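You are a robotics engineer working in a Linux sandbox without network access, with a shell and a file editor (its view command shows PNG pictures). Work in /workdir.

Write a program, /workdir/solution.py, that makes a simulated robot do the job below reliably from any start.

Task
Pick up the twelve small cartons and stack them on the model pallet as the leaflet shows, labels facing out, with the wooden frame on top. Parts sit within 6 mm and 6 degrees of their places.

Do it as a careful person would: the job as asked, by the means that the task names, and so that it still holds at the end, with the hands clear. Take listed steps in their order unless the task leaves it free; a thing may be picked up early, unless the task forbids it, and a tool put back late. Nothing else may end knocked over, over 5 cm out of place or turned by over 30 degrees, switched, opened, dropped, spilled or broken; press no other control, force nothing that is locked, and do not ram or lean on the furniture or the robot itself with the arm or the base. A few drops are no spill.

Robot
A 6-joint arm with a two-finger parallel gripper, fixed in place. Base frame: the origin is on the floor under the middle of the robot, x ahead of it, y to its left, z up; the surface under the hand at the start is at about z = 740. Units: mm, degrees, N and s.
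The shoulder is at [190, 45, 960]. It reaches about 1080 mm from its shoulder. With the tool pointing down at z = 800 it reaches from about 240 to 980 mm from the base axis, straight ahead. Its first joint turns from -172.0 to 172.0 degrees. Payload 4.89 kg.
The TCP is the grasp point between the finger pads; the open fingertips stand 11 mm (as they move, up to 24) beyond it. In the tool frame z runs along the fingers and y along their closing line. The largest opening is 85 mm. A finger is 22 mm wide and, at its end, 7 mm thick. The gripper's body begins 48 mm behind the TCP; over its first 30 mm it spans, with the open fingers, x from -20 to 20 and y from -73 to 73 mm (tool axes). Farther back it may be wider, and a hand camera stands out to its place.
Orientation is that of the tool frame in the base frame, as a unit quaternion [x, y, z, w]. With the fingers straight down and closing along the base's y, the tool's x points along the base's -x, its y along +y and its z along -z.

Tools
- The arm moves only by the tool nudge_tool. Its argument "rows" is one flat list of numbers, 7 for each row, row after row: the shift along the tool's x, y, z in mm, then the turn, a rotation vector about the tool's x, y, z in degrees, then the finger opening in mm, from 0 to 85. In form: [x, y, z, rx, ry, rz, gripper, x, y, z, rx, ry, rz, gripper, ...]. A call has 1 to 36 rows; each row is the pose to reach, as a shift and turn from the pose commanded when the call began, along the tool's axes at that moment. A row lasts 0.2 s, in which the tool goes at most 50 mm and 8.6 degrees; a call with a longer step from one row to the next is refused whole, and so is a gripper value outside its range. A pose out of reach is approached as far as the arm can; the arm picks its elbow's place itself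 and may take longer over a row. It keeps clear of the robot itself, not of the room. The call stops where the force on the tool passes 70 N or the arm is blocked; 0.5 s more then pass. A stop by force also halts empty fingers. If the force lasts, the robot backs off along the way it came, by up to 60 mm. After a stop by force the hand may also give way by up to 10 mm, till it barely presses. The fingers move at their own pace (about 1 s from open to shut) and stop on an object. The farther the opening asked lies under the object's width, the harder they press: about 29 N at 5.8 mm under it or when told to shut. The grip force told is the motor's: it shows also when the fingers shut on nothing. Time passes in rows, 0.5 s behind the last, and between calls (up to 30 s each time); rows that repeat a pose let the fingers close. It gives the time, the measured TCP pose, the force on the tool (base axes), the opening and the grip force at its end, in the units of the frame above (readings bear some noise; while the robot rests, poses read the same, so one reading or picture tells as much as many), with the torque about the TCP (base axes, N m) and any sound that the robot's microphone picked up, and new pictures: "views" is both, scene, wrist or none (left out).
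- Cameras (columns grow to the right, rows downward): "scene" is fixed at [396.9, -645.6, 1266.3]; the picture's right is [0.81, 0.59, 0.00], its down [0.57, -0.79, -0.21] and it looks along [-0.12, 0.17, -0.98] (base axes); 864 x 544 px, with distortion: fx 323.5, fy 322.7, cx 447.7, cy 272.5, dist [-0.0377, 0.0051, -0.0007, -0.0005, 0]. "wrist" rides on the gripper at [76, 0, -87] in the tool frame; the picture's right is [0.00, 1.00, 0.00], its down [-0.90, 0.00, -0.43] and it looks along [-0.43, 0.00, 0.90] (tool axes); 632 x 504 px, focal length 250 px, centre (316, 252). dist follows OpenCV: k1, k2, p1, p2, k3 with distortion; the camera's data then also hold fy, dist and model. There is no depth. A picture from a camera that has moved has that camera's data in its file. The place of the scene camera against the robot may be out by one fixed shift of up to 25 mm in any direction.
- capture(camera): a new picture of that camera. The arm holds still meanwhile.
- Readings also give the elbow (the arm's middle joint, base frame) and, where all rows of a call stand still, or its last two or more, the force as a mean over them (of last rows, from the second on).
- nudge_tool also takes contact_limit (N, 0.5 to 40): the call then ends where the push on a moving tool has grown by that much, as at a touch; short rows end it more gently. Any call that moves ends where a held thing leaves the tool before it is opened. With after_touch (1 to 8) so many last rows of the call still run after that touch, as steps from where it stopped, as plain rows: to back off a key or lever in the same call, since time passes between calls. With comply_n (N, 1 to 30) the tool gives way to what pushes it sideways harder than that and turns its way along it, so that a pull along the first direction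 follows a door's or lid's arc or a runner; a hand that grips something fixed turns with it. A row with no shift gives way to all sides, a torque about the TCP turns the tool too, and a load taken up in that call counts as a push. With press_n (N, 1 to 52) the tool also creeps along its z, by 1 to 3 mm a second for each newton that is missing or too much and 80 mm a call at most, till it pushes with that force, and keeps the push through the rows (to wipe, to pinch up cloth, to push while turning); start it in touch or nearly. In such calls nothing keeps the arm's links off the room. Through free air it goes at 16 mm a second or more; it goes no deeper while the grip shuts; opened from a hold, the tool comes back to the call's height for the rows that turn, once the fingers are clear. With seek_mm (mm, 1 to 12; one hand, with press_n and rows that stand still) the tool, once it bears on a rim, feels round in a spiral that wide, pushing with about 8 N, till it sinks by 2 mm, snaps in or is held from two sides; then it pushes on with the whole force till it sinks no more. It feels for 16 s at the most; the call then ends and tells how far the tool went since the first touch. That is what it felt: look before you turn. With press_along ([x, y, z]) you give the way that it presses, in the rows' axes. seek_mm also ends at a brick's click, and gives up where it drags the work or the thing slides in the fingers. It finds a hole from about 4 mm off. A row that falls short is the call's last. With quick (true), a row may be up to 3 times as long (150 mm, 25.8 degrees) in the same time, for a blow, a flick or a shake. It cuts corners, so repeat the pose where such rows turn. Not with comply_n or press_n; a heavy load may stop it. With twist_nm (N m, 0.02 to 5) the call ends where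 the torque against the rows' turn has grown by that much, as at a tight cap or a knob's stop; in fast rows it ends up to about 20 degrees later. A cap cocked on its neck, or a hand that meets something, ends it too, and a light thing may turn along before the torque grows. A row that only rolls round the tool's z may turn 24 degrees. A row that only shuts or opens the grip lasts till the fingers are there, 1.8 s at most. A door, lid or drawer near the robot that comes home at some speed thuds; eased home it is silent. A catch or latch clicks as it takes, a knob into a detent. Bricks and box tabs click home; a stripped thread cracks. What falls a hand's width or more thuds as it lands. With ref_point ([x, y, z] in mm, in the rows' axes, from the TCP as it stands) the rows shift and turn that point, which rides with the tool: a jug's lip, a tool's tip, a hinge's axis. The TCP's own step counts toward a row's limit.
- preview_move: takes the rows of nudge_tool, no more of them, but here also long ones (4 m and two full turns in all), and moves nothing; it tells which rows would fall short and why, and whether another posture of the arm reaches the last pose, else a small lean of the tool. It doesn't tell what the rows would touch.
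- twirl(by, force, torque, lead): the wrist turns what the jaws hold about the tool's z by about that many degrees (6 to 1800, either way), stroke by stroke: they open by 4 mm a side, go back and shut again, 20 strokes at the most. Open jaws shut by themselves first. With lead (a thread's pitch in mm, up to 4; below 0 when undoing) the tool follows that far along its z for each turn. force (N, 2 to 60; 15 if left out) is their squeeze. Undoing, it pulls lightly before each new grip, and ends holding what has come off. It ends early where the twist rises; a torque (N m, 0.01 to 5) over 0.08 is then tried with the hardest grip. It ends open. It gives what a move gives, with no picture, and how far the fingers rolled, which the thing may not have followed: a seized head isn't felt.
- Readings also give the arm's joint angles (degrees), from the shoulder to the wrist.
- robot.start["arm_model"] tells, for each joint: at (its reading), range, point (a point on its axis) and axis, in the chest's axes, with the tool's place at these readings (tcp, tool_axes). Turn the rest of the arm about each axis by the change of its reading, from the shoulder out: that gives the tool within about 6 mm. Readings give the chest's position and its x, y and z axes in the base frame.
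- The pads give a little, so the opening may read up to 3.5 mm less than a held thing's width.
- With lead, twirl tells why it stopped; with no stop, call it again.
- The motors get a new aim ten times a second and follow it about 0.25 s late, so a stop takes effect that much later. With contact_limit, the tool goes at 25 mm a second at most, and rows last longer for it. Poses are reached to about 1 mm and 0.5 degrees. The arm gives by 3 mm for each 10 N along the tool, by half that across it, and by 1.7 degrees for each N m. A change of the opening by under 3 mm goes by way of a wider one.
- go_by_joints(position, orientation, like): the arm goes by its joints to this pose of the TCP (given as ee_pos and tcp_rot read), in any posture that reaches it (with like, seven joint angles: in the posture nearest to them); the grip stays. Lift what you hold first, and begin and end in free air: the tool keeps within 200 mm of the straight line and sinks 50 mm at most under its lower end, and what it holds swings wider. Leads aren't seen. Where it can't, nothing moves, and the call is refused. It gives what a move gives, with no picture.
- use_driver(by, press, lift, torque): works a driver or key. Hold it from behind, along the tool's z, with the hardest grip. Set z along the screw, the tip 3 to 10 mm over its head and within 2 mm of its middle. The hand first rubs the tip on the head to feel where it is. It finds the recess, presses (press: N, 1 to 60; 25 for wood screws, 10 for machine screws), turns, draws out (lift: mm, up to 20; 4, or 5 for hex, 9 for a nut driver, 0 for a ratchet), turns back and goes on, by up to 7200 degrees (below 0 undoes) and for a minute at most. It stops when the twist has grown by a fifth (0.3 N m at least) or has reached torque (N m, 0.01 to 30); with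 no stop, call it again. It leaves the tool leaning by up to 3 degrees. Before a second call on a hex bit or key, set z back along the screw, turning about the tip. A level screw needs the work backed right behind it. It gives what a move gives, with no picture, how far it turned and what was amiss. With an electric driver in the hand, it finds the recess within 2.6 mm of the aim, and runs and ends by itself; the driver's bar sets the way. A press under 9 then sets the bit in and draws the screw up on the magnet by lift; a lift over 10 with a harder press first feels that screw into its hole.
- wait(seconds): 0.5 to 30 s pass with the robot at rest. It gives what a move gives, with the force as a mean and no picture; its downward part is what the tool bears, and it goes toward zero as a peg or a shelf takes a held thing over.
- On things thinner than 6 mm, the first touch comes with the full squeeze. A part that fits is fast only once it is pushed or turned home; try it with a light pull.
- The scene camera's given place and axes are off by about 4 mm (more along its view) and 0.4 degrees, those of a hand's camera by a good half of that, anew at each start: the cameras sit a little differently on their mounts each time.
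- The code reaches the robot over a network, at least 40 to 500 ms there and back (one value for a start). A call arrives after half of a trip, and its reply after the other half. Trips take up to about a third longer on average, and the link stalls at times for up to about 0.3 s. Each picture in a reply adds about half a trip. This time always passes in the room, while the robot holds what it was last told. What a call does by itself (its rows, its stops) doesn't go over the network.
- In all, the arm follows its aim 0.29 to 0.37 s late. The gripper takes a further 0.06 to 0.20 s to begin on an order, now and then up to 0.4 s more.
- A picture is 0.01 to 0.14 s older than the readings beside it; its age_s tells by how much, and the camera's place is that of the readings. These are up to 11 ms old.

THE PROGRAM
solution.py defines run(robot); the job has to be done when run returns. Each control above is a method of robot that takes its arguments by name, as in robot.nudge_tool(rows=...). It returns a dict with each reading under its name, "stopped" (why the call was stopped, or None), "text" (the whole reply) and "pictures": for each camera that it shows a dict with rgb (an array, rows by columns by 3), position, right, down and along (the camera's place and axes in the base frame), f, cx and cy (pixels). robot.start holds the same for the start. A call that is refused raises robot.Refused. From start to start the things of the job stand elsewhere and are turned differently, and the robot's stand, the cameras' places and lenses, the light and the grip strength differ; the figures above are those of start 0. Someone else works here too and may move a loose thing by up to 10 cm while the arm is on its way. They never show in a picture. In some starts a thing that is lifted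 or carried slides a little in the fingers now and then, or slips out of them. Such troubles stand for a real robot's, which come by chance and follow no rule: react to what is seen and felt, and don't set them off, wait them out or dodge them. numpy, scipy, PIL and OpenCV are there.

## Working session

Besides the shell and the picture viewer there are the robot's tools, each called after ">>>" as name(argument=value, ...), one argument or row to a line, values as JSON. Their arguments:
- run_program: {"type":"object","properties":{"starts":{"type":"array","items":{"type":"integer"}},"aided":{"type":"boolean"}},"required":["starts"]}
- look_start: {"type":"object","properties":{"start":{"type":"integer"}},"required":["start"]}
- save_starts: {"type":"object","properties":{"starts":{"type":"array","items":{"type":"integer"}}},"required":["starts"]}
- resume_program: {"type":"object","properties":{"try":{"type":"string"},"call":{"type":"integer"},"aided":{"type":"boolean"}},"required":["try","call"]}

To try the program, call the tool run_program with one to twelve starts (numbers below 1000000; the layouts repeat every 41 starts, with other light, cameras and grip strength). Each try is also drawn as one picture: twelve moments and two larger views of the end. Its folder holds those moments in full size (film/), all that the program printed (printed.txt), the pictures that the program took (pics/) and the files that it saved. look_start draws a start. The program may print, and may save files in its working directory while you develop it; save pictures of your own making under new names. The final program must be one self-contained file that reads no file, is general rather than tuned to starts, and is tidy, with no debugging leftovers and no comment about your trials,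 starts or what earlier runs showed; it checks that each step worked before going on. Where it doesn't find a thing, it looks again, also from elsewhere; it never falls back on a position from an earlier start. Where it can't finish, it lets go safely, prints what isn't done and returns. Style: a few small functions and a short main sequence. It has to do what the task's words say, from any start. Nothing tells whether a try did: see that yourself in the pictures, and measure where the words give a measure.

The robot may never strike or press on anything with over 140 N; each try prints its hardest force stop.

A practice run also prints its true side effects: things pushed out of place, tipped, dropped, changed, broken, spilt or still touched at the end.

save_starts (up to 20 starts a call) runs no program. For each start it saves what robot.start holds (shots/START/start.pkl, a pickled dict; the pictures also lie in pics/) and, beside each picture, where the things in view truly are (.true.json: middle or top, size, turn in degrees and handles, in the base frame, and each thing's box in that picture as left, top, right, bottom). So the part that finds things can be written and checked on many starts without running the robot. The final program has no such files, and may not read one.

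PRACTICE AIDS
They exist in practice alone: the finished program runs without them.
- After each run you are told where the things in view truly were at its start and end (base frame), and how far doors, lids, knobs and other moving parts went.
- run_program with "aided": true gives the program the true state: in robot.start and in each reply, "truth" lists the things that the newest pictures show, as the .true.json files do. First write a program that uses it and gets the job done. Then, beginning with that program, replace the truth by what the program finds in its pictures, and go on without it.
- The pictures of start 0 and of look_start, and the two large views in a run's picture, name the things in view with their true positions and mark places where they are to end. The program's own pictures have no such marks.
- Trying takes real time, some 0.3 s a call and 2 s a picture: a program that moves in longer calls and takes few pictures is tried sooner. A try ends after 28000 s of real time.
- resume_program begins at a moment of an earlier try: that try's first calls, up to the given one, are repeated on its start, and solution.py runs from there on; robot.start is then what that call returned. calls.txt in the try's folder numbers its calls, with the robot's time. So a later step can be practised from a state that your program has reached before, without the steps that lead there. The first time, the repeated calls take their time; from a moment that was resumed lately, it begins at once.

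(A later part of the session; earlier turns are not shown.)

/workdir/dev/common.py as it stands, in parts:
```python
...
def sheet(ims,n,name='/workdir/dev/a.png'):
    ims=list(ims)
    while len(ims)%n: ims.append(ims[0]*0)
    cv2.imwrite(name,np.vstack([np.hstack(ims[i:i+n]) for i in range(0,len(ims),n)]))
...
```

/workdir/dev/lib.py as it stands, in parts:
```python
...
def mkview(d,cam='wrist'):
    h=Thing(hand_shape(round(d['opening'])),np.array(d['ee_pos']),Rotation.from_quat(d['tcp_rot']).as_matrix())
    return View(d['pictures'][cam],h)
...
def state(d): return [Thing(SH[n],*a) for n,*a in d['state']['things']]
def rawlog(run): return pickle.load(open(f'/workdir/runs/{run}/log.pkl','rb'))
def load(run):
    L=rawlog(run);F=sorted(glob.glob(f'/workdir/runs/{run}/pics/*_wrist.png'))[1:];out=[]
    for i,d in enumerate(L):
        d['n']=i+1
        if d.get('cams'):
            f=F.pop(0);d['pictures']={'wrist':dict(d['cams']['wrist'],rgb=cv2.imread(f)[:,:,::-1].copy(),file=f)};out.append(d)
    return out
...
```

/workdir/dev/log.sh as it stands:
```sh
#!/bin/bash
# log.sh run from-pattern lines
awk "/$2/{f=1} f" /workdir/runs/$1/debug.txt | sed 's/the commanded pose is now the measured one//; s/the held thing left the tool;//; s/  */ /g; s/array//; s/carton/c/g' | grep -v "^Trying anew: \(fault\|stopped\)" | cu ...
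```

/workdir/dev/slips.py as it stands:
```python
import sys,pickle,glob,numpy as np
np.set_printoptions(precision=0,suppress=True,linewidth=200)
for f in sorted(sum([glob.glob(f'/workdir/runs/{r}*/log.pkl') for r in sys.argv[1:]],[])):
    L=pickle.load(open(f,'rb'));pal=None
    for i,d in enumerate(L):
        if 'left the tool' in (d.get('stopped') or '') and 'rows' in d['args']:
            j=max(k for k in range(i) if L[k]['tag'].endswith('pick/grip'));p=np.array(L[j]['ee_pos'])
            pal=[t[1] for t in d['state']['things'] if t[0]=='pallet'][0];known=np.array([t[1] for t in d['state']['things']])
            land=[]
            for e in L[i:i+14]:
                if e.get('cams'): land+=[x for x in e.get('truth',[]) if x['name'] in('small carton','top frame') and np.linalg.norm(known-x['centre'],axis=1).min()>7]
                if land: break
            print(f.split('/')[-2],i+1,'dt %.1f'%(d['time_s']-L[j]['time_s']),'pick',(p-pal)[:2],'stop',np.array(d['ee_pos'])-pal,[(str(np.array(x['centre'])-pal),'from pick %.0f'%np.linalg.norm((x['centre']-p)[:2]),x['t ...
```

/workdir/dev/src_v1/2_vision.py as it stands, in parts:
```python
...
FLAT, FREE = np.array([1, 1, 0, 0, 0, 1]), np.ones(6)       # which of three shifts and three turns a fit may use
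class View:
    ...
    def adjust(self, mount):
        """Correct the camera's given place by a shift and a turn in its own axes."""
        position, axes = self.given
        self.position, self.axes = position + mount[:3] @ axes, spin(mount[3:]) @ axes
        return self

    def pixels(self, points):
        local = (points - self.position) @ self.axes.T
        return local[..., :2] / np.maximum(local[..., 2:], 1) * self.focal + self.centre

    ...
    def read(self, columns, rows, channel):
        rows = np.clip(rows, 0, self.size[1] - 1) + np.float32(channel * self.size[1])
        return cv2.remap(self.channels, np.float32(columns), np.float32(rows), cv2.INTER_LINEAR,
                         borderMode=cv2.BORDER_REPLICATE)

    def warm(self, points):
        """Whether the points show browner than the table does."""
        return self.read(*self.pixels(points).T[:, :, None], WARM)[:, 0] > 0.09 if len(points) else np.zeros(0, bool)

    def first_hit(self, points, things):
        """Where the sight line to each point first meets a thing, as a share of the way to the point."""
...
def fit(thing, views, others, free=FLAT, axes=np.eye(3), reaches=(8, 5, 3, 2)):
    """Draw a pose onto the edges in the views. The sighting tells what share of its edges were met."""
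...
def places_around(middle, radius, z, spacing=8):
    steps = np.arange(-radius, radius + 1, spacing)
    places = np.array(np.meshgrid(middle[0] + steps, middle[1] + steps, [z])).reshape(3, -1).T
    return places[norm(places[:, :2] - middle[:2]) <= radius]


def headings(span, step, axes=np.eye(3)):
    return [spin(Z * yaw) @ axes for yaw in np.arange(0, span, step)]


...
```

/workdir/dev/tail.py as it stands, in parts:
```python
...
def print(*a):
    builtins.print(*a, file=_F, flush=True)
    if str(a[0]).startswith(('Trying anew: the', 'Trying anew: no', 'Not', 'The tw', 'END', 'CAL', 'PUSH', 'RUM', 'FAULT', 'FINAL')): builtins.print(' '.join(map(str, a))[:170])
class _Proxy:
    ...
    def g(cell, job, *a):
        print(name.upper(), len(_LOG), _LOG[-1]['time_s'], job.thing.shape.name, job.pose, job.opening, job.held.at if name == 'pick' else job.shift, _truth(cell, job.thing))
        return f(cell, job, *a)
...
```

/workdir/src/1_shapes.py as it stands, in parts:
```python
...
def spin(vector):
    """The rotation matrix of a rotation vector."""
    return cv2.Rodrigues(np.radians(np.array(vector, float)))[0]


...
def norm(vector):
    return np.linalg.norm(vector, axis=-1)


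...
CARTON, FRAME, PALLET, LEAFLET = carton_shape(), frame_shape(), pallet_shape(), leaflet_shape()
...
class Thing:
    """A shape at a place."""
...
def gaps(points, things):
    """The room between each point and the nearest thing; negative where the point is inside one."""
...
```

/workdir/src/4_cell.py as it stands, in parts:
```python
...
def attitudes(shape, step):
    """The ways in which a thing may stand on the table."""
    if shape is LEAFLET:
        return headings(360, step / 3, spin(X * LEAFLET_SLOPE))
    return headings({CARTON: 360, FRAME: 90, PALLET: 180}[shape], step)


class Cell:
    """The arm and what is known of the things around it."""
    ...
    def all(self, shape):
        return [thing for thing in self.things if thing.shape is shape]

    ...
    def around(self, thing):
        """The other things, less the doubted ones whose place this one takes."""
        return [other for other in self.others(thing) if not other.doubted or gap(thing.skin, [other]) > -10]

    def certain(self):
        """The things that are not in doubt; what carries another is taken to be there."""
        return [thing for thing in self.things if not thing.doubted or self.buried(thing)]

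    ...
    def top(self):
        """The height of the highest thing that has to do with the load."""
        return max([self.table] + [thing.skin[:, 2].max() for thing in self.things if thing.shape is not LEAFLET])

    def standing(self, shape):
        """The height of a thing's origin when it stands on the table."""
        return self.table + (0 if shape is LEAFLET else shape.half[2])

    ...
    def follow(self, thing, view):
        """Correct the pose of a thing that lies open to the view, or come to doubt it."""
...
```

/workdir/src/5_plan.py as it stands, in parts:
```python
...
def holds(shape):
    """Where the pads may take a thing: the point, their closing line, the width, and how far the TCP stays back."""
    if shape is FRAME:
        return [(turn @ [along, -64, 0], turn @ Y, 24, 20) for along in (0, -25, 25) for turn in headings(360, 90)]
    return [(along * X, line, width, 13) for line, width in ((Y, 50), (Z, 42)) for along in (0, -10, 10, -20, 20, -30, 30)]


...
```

View /workdir/dev/a.png

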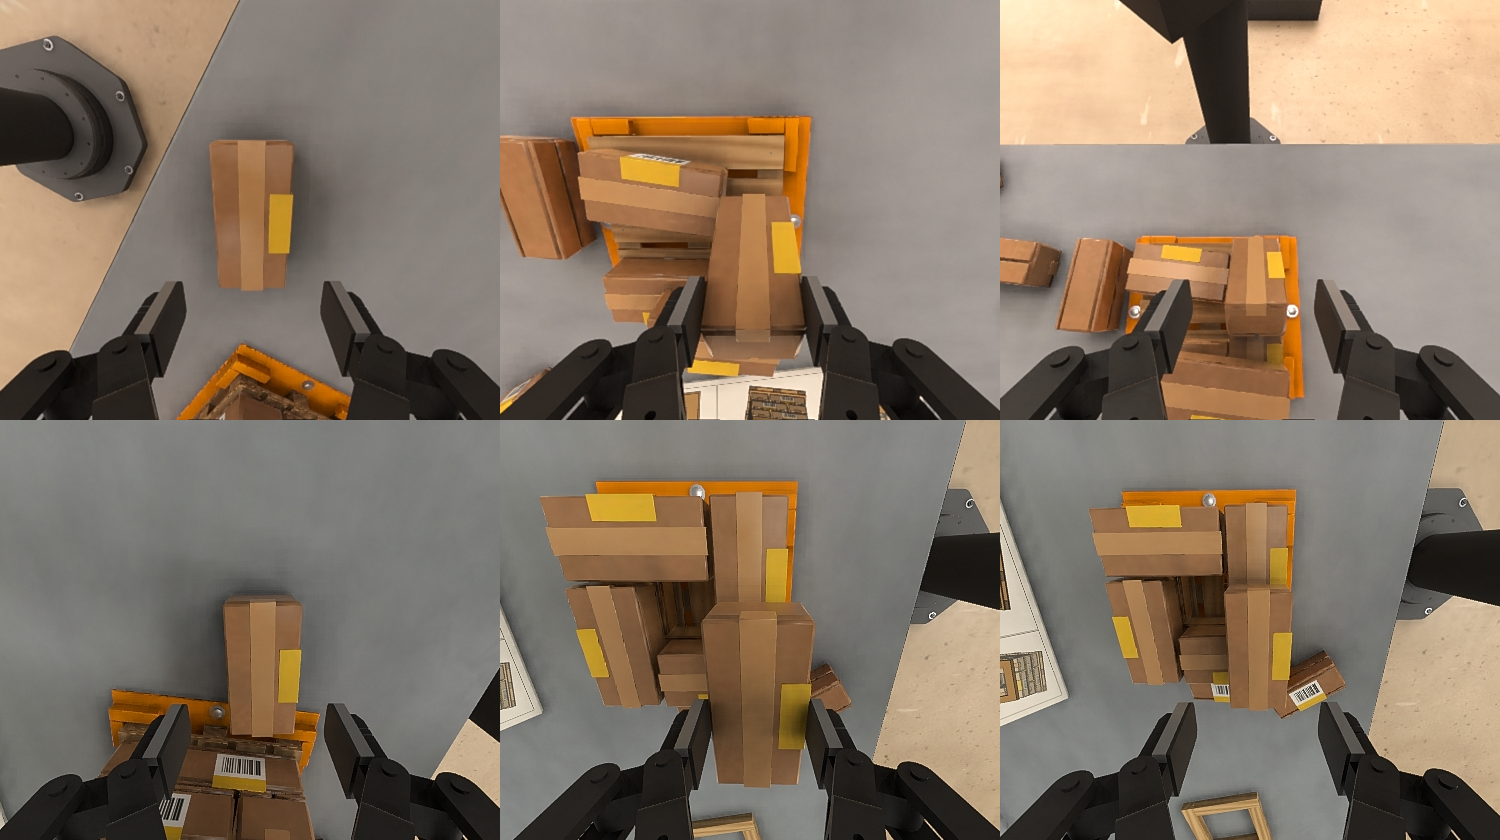

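```bash
cd /workdir && dev/log.sh 014_start7 "FAULT" 60 | grep -v "^ held\|put .* True"; echo; dev/log.sh 014_start10 "FAULT 209" 60 | grep -v "put .* True"; echo;  dev/log.sh 014_start5 "FAULT 121" 50 | grep -v "put .* True"; python dev/slips.py 014
```

```text
FAULT 148 6 r 79
RUMMAGE 158 3 11s (([ 350.2, -530.5, 791.2]), [-0.54, -0.4, 0.75], 'err [ 0.2 -0.5 -0.8] 0.3 tilt 42/42')
PICK 160 387.0 c [ 349.9 -531.1 804.2 197.1 0. ] 68 [ 0. 0. 13.] err [-0.1 -1.1 -0.8] 0.3 tilt 42/42
Trying anew: the fingers did not close on the c
RUMMAGE 172 3 14s
RUMMAGE 179 3 20s (([ 365.8, -529.1, 776.8]), [-0.93, -0.02, 0.37], 'err [23.8 6.9 9.8] 85.9 tilt 91/68')
PICK 181 467.3 c [ 745.2 -360.8 772. 226.1 0. ] 68 [ 0. 0. 13.] err [ 0.2 -0.8 -2. ] 0.1 tilt 0/0
PICK 195 501.8 c [ 123.5 -636.1 771.5 56.2 15. ] 68 [29. 0. 20.8] err [ 0.1 -0.4 -2. ] 0.2 tilt 0/0
FAULT 202 7 r 66
 look 213 LOST ?[ 365.8 -529.1 776.8] 
RUMMAGE 213 3 16s (([ 326.7, -490.3, 791.9]), [0.58, -0.38, 0.72], 'err [ 0.7 -0.3 -2.1] -0.3 tilt 44/44')
RUMMAGE 213 3 11s (([ 341.5, -537.5, 764.3]), [-0.02, -1.0, -0.05], 'err [-0.5 -0.5 -2.7] -0.1 tilt 91/93')
PUSH 215 580.4 c [ 331.6 -493.7 869.8 118.5 0. ] 85 [-74.3 50.7 -0. ] err [ 0.7 -0.3 -2.1] -0.3 tilt 44/44
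Trying anew: the fingertips missed the c
PUSH 222 605.3 c [ 331.6 -493.7 869.8 163.5 0. ] 85 [-74.3 50.7 -0. ] err [ 0.7 -4.3 -0.1] -3.3 tilt 41/44
Trying anew: the fingertips missed the c
PUSH 229 632.0 c [ 332. -491. 869.8 73.7 0. ] 85 [-75.1 49.5 -0. ] err [ 1. -1.7 -1.1] 2.1 tilt 37/44
Trying anew: the fingertips missed the c
PUSH 236 660.0 c [ 332.3 -492.3 869.8 208.7 0. ] 85 [-74.8 50. -0. ] err [ 1.3 -3. -1.1] -2.6 tilt 37/44
Trying anew: the fingertips missed the c
PUSH 244 690.7 c [ 331.5 -490.4 869.8 28.7 0. ] 85 [-75.2 49.4 -0. ] err [ 0.5 -1.1 -1.1] 2.7 tilt 37/44
Trying anew: the fingertips missed the c
PUSH 252 722.7 c [ 332.8 -492.4 869.8 253.7 0. ] 85 [-74.9 49.9 -0. ] err [ 1.8 -3.1 -1.1] -3.4 tilt 37/44
Trying anew: the fingertips missed the c
PUSH 260 755.9 c [ 332.8 -492.4 869.8 -16.3 0. ] 85 [-74.9 49.9 -0. ] err [ 1.8 -3.1 -1.1] -3.4 tilt 37/44
Trying anew: the fingertips missed the c
PUSH 267 784.0 c [ 333.9 -494.1 872.1 118.7 -20. ] 85 [-74.9 49.8 -0. ] err [ 1.9 -3. -1.1] 1.2 tilt 37/44
Trying anew: the fingertips missed the c
PUSH 274 810.4 c [ 330.4 -481.8 871.2 118.7 -40. ] 85 [-89. -13.3 -0. ] err [ 1.9 -3. -1.1] 1.2 tilt 37/44
Trying anew: the fingertips missed the c
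 look 281 NEW c[ 706.9 -183.4 759. ] err [-0.1 -0.4 -2. ] -0.5 tilt 0/0 frame[609.5 -67. 746. ] err [ 0.5 -1. -2. ] -0.1 tilt 0/0 
RUMMAGE 286 3 7s
 look 289 NEW c[ 207. -737. 759.] err [-0. -1. -2.] 0.7 tilt 0/0 
 look 291 NEW c[ 74.4 -529.3 759. ] err [ 0.4 -0.3 -2. ] -0.0 tilt 0/0 
RUMMAGE 294 3 3s
RUMMAGE 301 3 4s
RUMMAGE 306 2 8s
RUMMAGE 313 3 13s (([ 326.3, -486.5, 790.9]), [0.48, -0.37, 0.8], 'err [ 0.3 -0.5 -2.1] -0.2 tilt 37/37')
RUMMAGE 313 3 10s (([ 341.7, -539.4, 765. ]), [-0.03, -1.0, -0.0], 'err [ 0.7 -1.4 -2. ] -0.3 tilt 91/90')
PUSH 315 1005.9 c [ 331.4 -489.7 865. 118.7 0. ] 85 [-41.9 27.3 -0. ] err [ 0.3 -0.5 -2.1] -0.2 tilt 37/37
Trying anew: the fingertips missed the c
PUSH 322 1026.0 c [ 331.4 -489.7 865. 163.7 0. ] 85 [-41.9 27.3 -0. ] err [ 1.3 1.5 -0.1] -1.2 tilt 39/37
Trying anew: the fingertips missed the c
PUSH 329 1047.3 c [ 330.1 -493.4 865. 73.4 0. ] 85 [-41.2 28.3 -0. ] err [0.2 0. 0.9] 0.2 tilt 38/37
Trying anew: the fingertips missed the c
PUSH 336 1071.6 c [ 330.1 -493.4 865. 208.4 0. ] 85 [-41.2 28.3 -0. ] err [0.2 0. 0.9] 0.2 tilt 38/37
Trying anew: the fingertips missed the c
PUSH 344 1098.1 c [ 330.1 -493.4 865. 28.4 0. ] 85 [-41.2 28.3 -0. ] err [0.2 0. 0.9] 0.2 tilt 38/37
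Trying anew: the fingertips missed the c
PUSH 352 1125.3 c [ 330.1 -493.4 865. 253.4 0. ] 85 [-41.2 28.3 -0. ] err [0.2 0. 0.9] 0.2 tilt 38/37
Trying anew: the fingertips missed the c
PUSH 360 1153.6 c [ 330.1 -493.4 865. -16.6 0. ] 85 [-41.2 28.3 -0. ] err [0.2 0. 0.9] 0.2 tilt 38/37
Trying anew: the fingertips missed the c
PUSH 367 1177.8 c [ 331.1 -495.2 867.3 118.4 -20. ] 85 [-41.2 28.3 -0. ] err [0.2 1. 0.9] 0.2 tilt 38/37
Trying anew: the fingertips missed the c
PUSH 374 1199.2 c [ 326.7 -487.1 866.4 118.4 -40. ] 85 [-41.2 28.3 -0. ] err [0.2 1. 0.9] 0.2 tilt 38/37
Trying anew: the fingertips missed the c
 look 381 NEW c[ 707.1 -183.1 759. ] err [ 0.1 -0.1 -2. ] -0.4 tilt 0/0 frame[609.6 -66.7 746. ] err [ 0.6 -0.7 -2. ] -0.0 tilt 0/0 

FAULT 209 7 r 60
RUMMAGE 220 3 16s
RUMMAGE 227 3 9s
PICK 258 625.3 c [ 184.6 -856.7 771.9 142.4 0. ] 68 [20. -0. 13.] err [-0.2 1.5 -2.1] 0.4 tilt 0/0
 held 265 [-2.4 -0.2 1.3] 0.9 err [-0.7 0.7 -3.4] 0.2 tilt 0/1
PICK 272 678.5 c [ 15.6 -660.9 771.5 67.5 -15. ] 68 [-0. 0. 13.] err [ 0.3 1. -2.1] 0.5 tilt 0/0
 held 278 [-2.8 -0.3 1.3] 1.4 err [-1.1 1.4 -2.5] 0.5 tilt 1/2
PUSH 286 726.0 c [ 575.4 -458.9 804.2 183.5 0. ] 85 [-20.5 45.6 0. ] err [ 0.9 1.6 -4.1] 0.0 tilt 4/0
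 look 293 NEW c[ 557.2 -419.5 758.9] err [-0.8 1.5 -2.1] 0.4 tilt 0/0 
RUMMAGE 300 3 13s
RUMMAGE 307 3 15s
PICK 338 887.4 c [ 542.4 -393.3 771.9 119.4 0. ] 59 [-30. 0. 13.] err [-0.8 1.5 -2.1] 0.4 tilt 0/0
 held 344 [-2.6 1.2 0.5] 0.6 err [ 0.5 1.3 -2.3] 0.2 tilt 0/1
PUSH 351 925.6 c [ 378.8 -649.5 804.2 205.8 0. ] 85 [-46.4 18.6 0. ] err [ 0.3 0.7 -2.1] -0.1 tilt 0/0
 look 358 NEW c[ 332.1 -630.6 758.9] err [ 0.1 1.4 -2.1] 0.4 tilt 0/0 
RUMMAGE 365 3 9s
RUMMAGE 372 3 9s
PICK 403 1089.9 c [ 332.1 -630.6 771.9 141.4 0. ] 68 [ 0. 0. 13.] err [ 0.1 1.4 -2.1] 0.4 tilt 0/0
 held 409 [0.2 0.8 0.1] 0.7 err [-0.3 1.6 -1.6] 0.5 tilt 0/1
 look 416 NEW frame[ 674.8 -106.3 745.9] err [ 0.8 0.7 -2.1] 0.4 tilt 0/0 
RUMMAGE 421 3 6s
RUMMAGE 429 3 0s
RUMMAGE 432 1 4s
RUMMAGE 439 3 2s
RUMMAGE 446 3 8s
RUMMAGE 453 3 17s
RUMMAGE 460 3 0s
RUMMAGE 467 3 11s (([ 234.7, -546.6, 759. ]), [0.0, -0.05, -1.0], 'err [-1.3 1.4 -2. ] 179.9 tilt 180/177')
PICK 469 1304.2 c [ 230.9 -554.9 768.2 62. 45. ] 68 [ 0. -0. 13.] err [-0.8 1.2 -2. ] 180.0 tilt 180/177
 held 475 [0. 0. 0.] 0.0 err [ 1.4 0.4 -0.2] 133.0 tilt 91/90
Trying anew: the thing in the hand does not show as it should
RUMMAGE 486 3 7s (([ 329.1, -651. , 788.6]), [1.0, 0.0, 0.0], 'err [ 0.1 1. -1.4] -176.6 tilt 90/90')
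PICK 488 1352.6 c [ 338.4 -650.3 817.8 181.5 45. ] 59 [-14.1 -0.1 27.1] err [ 0.2 1.4 -1.4] -176.8 tilt 90/90
 held 495 [ 4. -2.6 -4.7] 2.2 err [4.2 2.2 0.8] -0.0 tilt 1/2
 put 498 False
 held 500 [0.3 1.2 5.1] 4.0 err [ 1.7 1.7 -3.2] -0.1 tilt 2/4
 put 500 False
 held 502 [ 0.4 0.4 -0.1] 0.3 err [ 1.3 1.2 -3.2] 0.2 tilt 2/0
PICK 509 1393.0 c [ 189.2 -844.5 771.9 -0.1 0. ] 68 [-20. -0. 13.] err [ 0.2 1.5 -2.1] -0.1 tilt 0/0
 held 515 [ 0. -0.5 0.6] 0.8 err [-0.7 0.7 -3. ] -0.3 tilt 0/1
PICK 522 1418.3 frame [ 680.3 -169.8 765.9 5.3 0. ] 42 [ 0. -64. 20.] err [ 0.3 0.9 -2.1] 0.3 tilt 0/0
 held 528 [ 0.9 -0.7 -0.5] 0.4 err [ 0.3 1.2 -2. ] 0.2 tilt 1/0
The twelve cs and the frame are stacked.
END 534 1440.4 real 1620 cpu 281

FAULT 121 5 r 127
RUMMAGE 131 3 13s (([ 463.9, -353.2, 787.1]), [0.68, 0.01, 0.74], 'err [ 0.9 -0.2 -1.9] -0.3 tilt 43/43')
PICK 133 298.5 c [ 463.5 -353.2 800.1 238.1 0. ] 68 [ 0. 0. 13.] err [ 0.5 -0.2 -1.9] -0.4 tilt 43/43
 held 139 [0. 0. 0.] 0.0 err [ 0.4 -0.4 -1. ] 0.3 tilt 1/0
Trying anew: the thing in the hand does not show as it should
 look 147 LOST ?[ 410.5 -444.7 786.1] 
RUMMAGE 150 3 11s (([ 445.6, -437.6, 827.6]), [-0.0, 0.02, 1.0], 'err [ 0.6 -0.6 -2.4] 0.3 tilt 0/1')
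PICK 152 352.3 c [ 445.7 -437.4 840.6 135.4 0. ] 68 [ 0. 0. 13.] err [ 0.7 -0.4 -2.4] 0.4 tilt 0/1
 held 158 [0.1 0.4 0.1] 0.4 err [ 1. -0.4 -2.8] 0.4 tilt 0/1
PICK 165 376.8 c [ 685.2 -431.6 772.1 215.1 0. ] 68 [ 0. 0. 13.] err [ 0.2 0.4 -1.9] 0.1 tilt 0/0
 held 171 [-0.1 -0.6 1.2] 0.4 err [ 1.1 -0.2 -3.1] 0.0 tilt 0/0
PICK 178 404.5 c [ 158.9 -511.9 772.1 87.6 0. ] 68 [-20. -0. 13.] err [ 1. 0.1 -1.9] 0.6 tilt 0/0
FAULT 185 7 r 58
RUMMAGE 195 3 14s (([ 303. , -563.7, 790.1]), [0.99, 0.1, -0.13], 'err [ 3. 3.3 -0.9] -144.6 tilt 94/97')
 look 197 LOST ?[ 303. -563.7 790.1] 
 look 199 LOST back[ 302.3 -561.6 790.1] 
 look 206 LOST ?[ 303.3 -562.1 790.1] 
 look 208 LOST back[ 303.3 -562.1 790.1] 
 look 215 LOST ?[ 302.8 -562.5 790.1] 
 look 217 LOST back[ 302.8 -562.5 790.1] 
PICK 224 530.9 c [ 106.7 -733.1 772.1 226.2 0. ] 68 [-20. 0. 13.] err [ 0.6 -0.7 -1.9] 0.2 tilt 0/0
 held 230 [-1.9 0.7 1. ] 0.6 err [ 1.3 -0.5 -3. ] 0.3 tilt 0/1
PICK 237 559.6 c [ 293.7 -562.8 799.3 -0.2 45. ] 68 [ 0. 0. 13.] err [ 2.8 4.2 -0.9] -140.9 tilt 94/97
Trying anew: the fingers did not close on the c
RUMMAGE 249 3 9s (([ 305.7, -565.9, 789.8]), [-1.0, -0.04, -0.03], 'err [ 0.7 0.1 -2.2] 0.5 tilt 92/92')
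PICK 252 605.0 c [ 295.5 -565.8 819. -7.8 45. ] 68 [-13.7 -0.8 27.6] err [ 0.4 -0.2 -2.2] 1.0 tilt 92/92
 held 258 [5.9 2.4 1. ] 4.5 err [ 0.8 2.7 -5.9] 2.8 tilt 2/5
PICK 265 634.4 c [ 178.4 -802.1 772.1 211.2 0. ] 68 [ 0. 0. 13.] err [ 0.4 -0.1 -1.9] 0.2 tilt 0/0
 held 271 [-0.1 -0.6 0.9] 0.4 err [ 0.3 0.1 -2.4] -0.3 tilt 0/1
PICK 279 666.5 c [ 332.5 -884. 771.7 -14.6 15. ] 68 [-0. -0. 13.] err [ 0.7 -0.8 -1.9] 0.4 tilt 0/0
 held 285 [-3.1 0.4 0.6] 0.9 err [ 1.1 -0.9 -3.6] -0.2 tilt 0/1
PICK 292 694.4 c [ 25.2 -668.6 772.1 66.8 0. ] 68 [-20. -0. 13.] err [ 0.3 0. -1.9] -0.2 tilt 0/0
 held 298 [-1.1 1.2 1.4] 0.8 err [ 0.2 -2. -3.3] 0.2 tilt 0/1
PICK 305 721.4 frame [ 670.6 -228.5 766.1 26.9 0. ] 42 [ -0. -64. 20.] err [ 0.6 -1.4 -1.9] -0.1 tilt 0/0
 held 311 [-0.3 1.4 0.8] 0.3 err [ 0.5 -0.6 -2.7] -0.0 tilt 0/0
The twelve cs and the frame are stacked.
END 317 745.0 real 858 cpu 117
014_start10 64 dt 5.7 pick [160. 105.] stop [ 82.  11. 103.] [('[46.  8. 23.]', 'from pick 150', 0), ('[145.  42.  -2.]', 'from pick 65', 4)]
014_start11 51 dt 2.3 pick [197.  84.] stop [195.  86.  83.] [('[195.  86.  -4.]', 'from pick 3', 0)]
014_start11 114 dt 4.2 pick [-236.  -43.] stop [ 58. -21. 130.] [('[-53. -28.  65.]', 'from pick 183', 0)]
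014_start12 245 dt 5.3 pick [-256. -257.] stop [-21.  52. 184.] [('[-131.  -88.   -2.]', 'from pick 210', 2)]
014_start5 74 dt 2.7 pick [-119. -167.] stop [-119. -167.   82.] [('[-108. -153.   -4.]', 'from pick 17', 0)]
014_start7 30 dt 3.2 pick [  91. -145.] stop [  92. -148.   81.] [('[  93. -146.   -4.]', 'from pick 3', 0)]
014_start7 61 dt 2.9 pick [158. 100.] stop [156. 102.  85.] [('[153.  98.  -4.]', 'from pick 5', 0)]
```

```bash
cd /workdir && cat > dev/rum.py <<'E'
import sys; sys.path.insert(0,'/workdir/dev')
from lib import *
from functools import lru_cache
class R: pass
@lru_cache(2)
def ld(run): return load(run),rawlog(run)
def case(run,n,k=3):
    L,raw=ld(run);D=[d for d in L if d['n']<=n][-k:];r=R();r.start=D[-1];c=Cell(r);st=D[-1]['state']
    c.things=state(D[-1]);c.table=st['table'];c.mount=st['mount'];c.homes=st['homes']
    V=[mkview(d).adjust(c.mount) for d in D]
    for t in c.all(CARTON)+c.all(FRAME): c.follow(t,V[-1])
    K=np.array([t.at for t in c.certain()]);U={}
    for d in D:
        for x in d['truth']:
            if x['name'] in('small carton','top frame') and norm(K-x['centre']).min()>7: U[tuple(x['centre'])]=x
    return c,D,V,np.array([*D[0]['ee_pos'][:2],780.]),list(U.values())
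def crops(run,n,w=70,k=3):
    c,D,V,m,U=case(run,n);x=min(U,key=lambda x:norm(x['centre']-m));out=[]
    print(run,n,m,[(u['centre'],u['tilt']) for u in U])
    for d,v in zip(D,V):
        u=v.pixels(np.array(x['centre'],float));out.append(cv2.resize(cv2.getRectSubPix(d['pictures']['wrist']['rgb'][:,:,::-1].copy(),(2*w,2*w),tuple(map(float,u))),(240,240),interpolation=cv2.INTER_CUBIC))
    return out
CASES=[('014_start10',220),('014_start10',300),('014_start10',467),('014_start12',275),('014_start12',383),('014_start12',198),('014_start7',172),('014_start7',179),('014_start5',195),('014_start11',183)]
if __name__=='__main__': sheet(sum([crops(*c) for c in CASES],[]),6)
E
python dev/rum.py
```

```text
014_start10 220 [ 393.3 -543.2  780. ] [([323.0, -576.0, 790.0], 103)]
014_start10 300 [ 548. -408.  780.] [([323.0, -576.0, 790.0], 103)]
014_start10 467 [ 331.9 -643.9  780. ] [([236.0, -548.0, 761.0], 180)]
014_start12 275 [ 406.6 -480.1  780. ] [([529.0, -376.0, 774.0], 103)]
014_start12 383 [ 351.6 -349.2  780. ] [([529.0, -376.0, 774.0], 103)]
014_start12 198 [ 415.3 -445.6  780. ] [([469.0, -297.0, 765.0], 90)]
014_start7 172 [ 350.7 -530.6  780. ] [([342.0, -536.0, 767.0], 91)]
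014_start7 179 [ 429.1 -427.7  780. ] [([342.0, -536.0, 767.0], 91)]
014_start5 195 [ 396.4 -544.2  780. ] [([300.0, -567.0, 791.0], 94)]
014_start11 183 [ 485.1 -443.   780. ] [([488.0, -455.0, 788.0], 0), ([551.0, -408.0, 812.0], 42), ([315.0, -598.0, 761.0], 180), ([605.0, -464.0, 788.0], 0)]
```

View /workdir/dev/a.png

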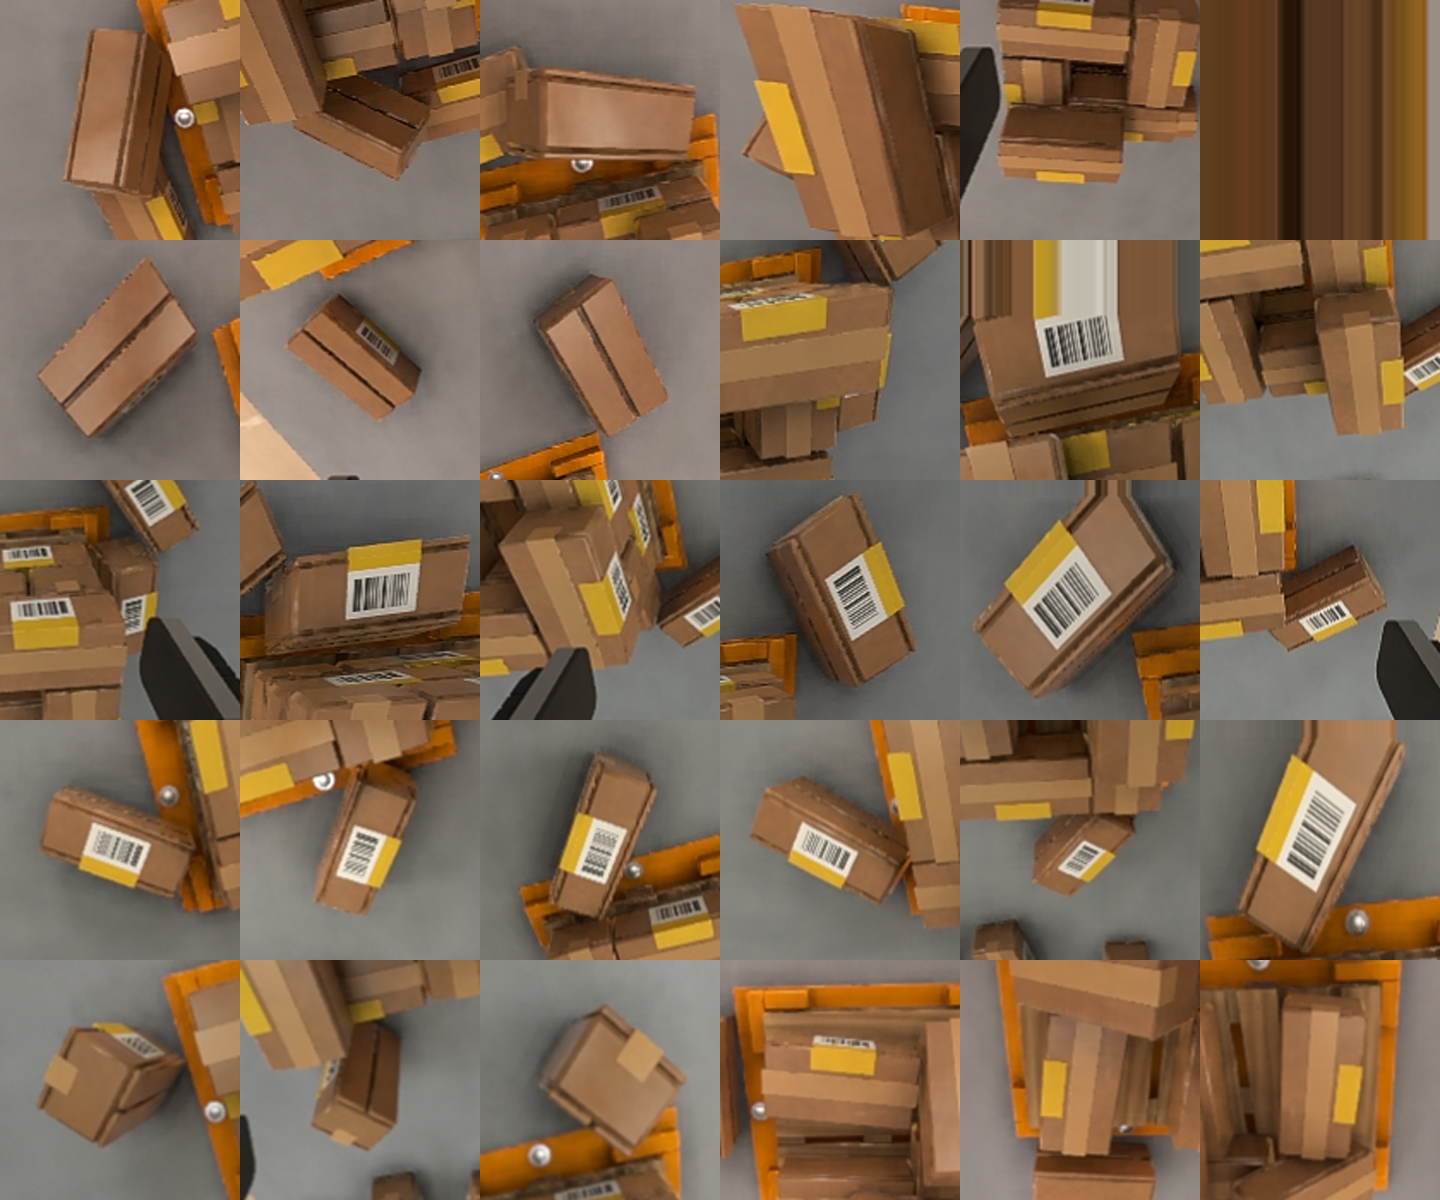

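```bash
cd /workdir && cat > dev/rum2.py <<'E'
from rum import *
import glob,re
def cases(pat):
    out=[]
    for f in sorted(glob.glob(f'/workdir/runs/{pat}*/debug.txt')):
        for m in re.finditer(r'RUMMAGE (\d+) 3',open(f).read()): out.append((f.split('/')[-2],int(m[1])))
    return list(dict.fromkeys(out))
def reference(c,V,x):
    at=np.array(x['centre'],float)-2*Z
    lies=[a@spin(X*l)@s for a in headings(360,10) for l in(0,) for s in [spin(X*x['tilt'])@spin(Z*k) for k in range(0,360,15)]]
    S=[fit(Thing(CARTON,at,a),V,c.around(Thing(CARTON,at,a)),FREE,reaches=()) for a in lies]
    S.sort(key=lambda s:-s.support if s.shown else 1e9)
    S=[fit(s.thing,V,c.around(s.thing),FREE,reaches=(6,4,3,2)) for s in S[:25]]
    S=[s for s in S if s.shown and norm(s.thing.at-at)<7 and abs(np.degrees(np.arccos(np.clip(s.thing.axes[2,2],-1,1)))-x['tilt'])<10]
    return max(S,key=lambda s:s.support) if S else None
if __name__=='__main__':
    out=[];seen={}
    for run,n in cases(sys.argv[2])[int(sys.argv[1])::2]:
        c,D,V,m,U=case(run,n)
        U=[x for x in U if x['name']=='small carton' and norm((x['centre']-m)[:2])<170 and (x['tilt']>5 or x['centre'][2]>770)]
        if not U or len(U)>2: continue
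        key=(run,tuple(U[0]['centre']),tuple((m[:2]/40).round()))
        if key in seen: continue
        seen[key]=1
        refs=[reference(c,V,x) for x in U]
        print(run,n,[(x['centre'],x['tilt'],r and 'm%.2f s%.2f u%.0f'%r[1:]) for x,r in zip(U,refs)],flush=True)
        out.append((run,n,[(x,r and (r.thing.at,r.thing.axes)) for x,r in zip(U,refs)]))
    pickle.dump(out,open(f'/workdir/dev/ref_{sys.argv[2]}_{sys.argv[1]}.pkl','wb'))
E
cd dev; (python rum2.py 0 014 > o1.txt & python rum2.py 1 014 > o2.txt; wait); sort o1.txt o2.txt | sed 's/\.0//g'
```

```text
014_start1 51 [([444, -392, 769], 22, 'm0.92 s0.99 u246')]
014_start10 133 [([275, -489, 769], 21, 'm0.96 s0.99 u294')]
014_start10 147 [([273, -487, 768], 20, 'm0.97 s0.99 u293')]
014_start10 220 [([323, -576, 790], 103, 'm10 s0.98 u67')]
014_start10 227 [([323, -576, 790], 103, 'm0.73 s10 u52')]
014_start10 307 [([323, -576, 790], 103, 'm10 s0.96 u52')]
014_start10 365 [([236, -548, 761], 180, 'm0.98 s10 u127')]
014_start10 486 [([329, -652, 790], 90, 'm0.65 s10 u93')]
014_start11 124 [([482, -491, 830], 0, 'm0.99 s10 u231'), ([478, -482, 788], 0, 'm0.16 s0.94 u-244')]
014_start11 391 [([486, -456, 788], 0, 'm0.93 s10 u161'), ([550, -408, 812], 41, 'm0.92 s10 u191')]
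014_start11 502 [([637, -474, 788], 0, 'm0.98 s10 u266')]
014_start11 94 [([546, -600, 779], 23, 'm0.96 s10 u300')]
014_start12 198 [([469, -297, 765], 90, 'm0.92 s0.99 u159')]
014_start12 275 [([529, -376, 774], 103, 'm10 s0.65 u23')]
014_start12 333 [([529, -376, 774], 103, 'm0.96 s0.69 u15')]
014_start12 376 [([529, -376, 774], 103, 'm0.76 s0.96 u105'), ([469, -293, 765], 90, 'm0.79 s0.97 u194')]
014_start12 397 [([529, -376, 774], 103, 'm0.83 s0.95 u111'), ([469, -293, 765], 90, 'm0.98 s0.96 u178')]
014_start12 404 [([469, -293, 765], 90, 'm0.97 s0.95 u183')]
014_start12 488 [([545, -383, 771], 115, 'm0.94 s0.99 u130')]
014_start12 495 [([545, -383, 771], 115, 'm0.93 s0.99 u82')]
014_start5 131 [([463, -353, 789], 43, 'm0.95 s10 u237')]
014_start5 150 [([445, -437, 830], 0, 'm0.97 s10 u227'), ([410, -444, 788], 0, None)]
014_start5 195 [([300, -567, 791], 94, 'm0.60 s0.98 u46')]
014_start5 249 [([305, -566, 792], 92, 'm0.74 s0.98 u86')]
014_start7 158 [([350, -530, 792], 42, 'm0.92 s0.99 u239')]
014_start7 172 [([342, -536, 767], 91, 'm0.99 s0.98 u160')]
014_start7 179 [([342, -536, 767], 91, 'm0.95 s0.88 u150')]
014_start7 213 [([342, -537, 767], 91, 'm0.96 s0.90 u141'), ([326, -490, 794], 44, 'm0.97 s0.98 u243')]
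014_start7 313 [([341, -538, 767], 91, 'm0.94 s0.93 u130'), ([326, -486, 793], 37, 'm0.92 s0.98 u246')]
014_start7 413 [([341, -546, 767], 91, 'm0.90 s0.95 u128'), ([325, -491, 790], 38, 'm0.90 s0.97 u241')]
```

```bash
cd /workdir/dev && cat > rum3.py <<'E'
from rum import *
import glob
REF=sum([pickle.load(open(f,'rb')) for f in sorted(glob.glob('/workdir/dev/ref_*.pkl'))],[])
REF.sort(key=lambda r:r[:2])
def sweep2(shape, views, places, attitudes, known, mode, probe=5):
    edges = shape.edges[::2]
    scores = np.zeros((len(attitudes), len(places)))
    for view in views:
        inside = view.holds(places)
        if 'o' in mode: inside &= view.first_hit(places, known + view.hand) > 1
        if not inside.any(): continue
        middles = np.float32((places[inside] - view.position) @ view.axes.T)
        for score, axes in zip(scores, attitudes):
            sides = []
            M = (view.axes @ axes).T
            for step in (-probe, probe):
                arms = np.float32((edges.point + step * edges.out) @ M)
                depth = np.maximum(middles[:, 2:] + arms[:, 2], 1)
                sides.append(view.read(*[(middles[:, i:i + 1] + arms[:, i]) / depth * float(view.focal[i]) + float(view.centre[i]) for i in (0, 1)], edges.channel))
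            fall=np.clip((sides[0] - sides[1]) / np.float32(edges.contrast), -1, 1)
            if 'v' in mode:
                s=-middles/norm(middles)[:,None]
                a,b=s@np.float32(edges.face@M).T,s@np.float32(edges.other_face@M).T
                fall=(fall-(.3 if 'p' in mode else 0))*np.where(edges.other_face.any(1),a*b<0,a>.3)
            score[inside] += fall.sum(1)
    best, attitude = scores.max(0), scores.argmax(0)
    while best.max() > 0:
        i = best.argmax()
        yield Thing(shape, places[i], attitudes[attitude[i]]),best[i]
        best[norm(places - places[i]) < 25] = 0
def prep(c,V,m,shape=CARTON):
    heights = np.arange(c.standing(shape), c.top() + 50, 10)
    places = np.vstack([places_around(m, 170, z, 9) for z in heights])
    room = np.minimum(gaps(places, c.certain()), places[:, 2] - c.table)
    places = places[(room > shape.half[2] - 8) & (room < 58)]
    for view in V: places = places[view.warm(places) | ~view.holds(places) | (view.first_hit(places, view.hand) < 1)]
    sides = [np.eye(3)] + [spin(turn) for turn in (90 * X, -90 * X, 180 * X, 90 * Y, -90 * Y)]
    leans = [spin(turn) for turn in (0 * X, 22 * X, -22 * X, 22 * Y, -22 * Y)]
    return places,[axes @ lean @ side for axes in attitudes(shape, 15) for lean in leans for side in sides]
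def good(g,at,R): return norm(g.at-at)<17 and abs(g.axes[:,0]@R[:,0])>.92
if __name__=='__main__':
  for run,n,refs in REF[int(sys.argv[1])::2]:
    c,D,V,m,U=case(run,n);P,A=prep(c,V,m);o=[]
    for mode in sys.argv[2:]:
        t0=time.time();G=list(islice(sweep2(CARTON,V,P,A,c.certain(),mode),30))
        o.append(mode+':'+','.join(str(next((i for i,(g,s) in enumerate(G) if good(g,*r)),'-')) for x,r in refs if r))
    print(run[9:],n,len(P),'%.0fs'%(time.time()-t0),*o,flush=True)
E
(python rum3.py 0 x v vo vop > o1.txt & python rum3.py 1 x v vo vop > o2.txt; wait); sort -n o1.txt o2.txt
```

```text
Still running in the background as job /tmp/bash_jobs.1000/72f3bb14f854 (pid 1933).
```

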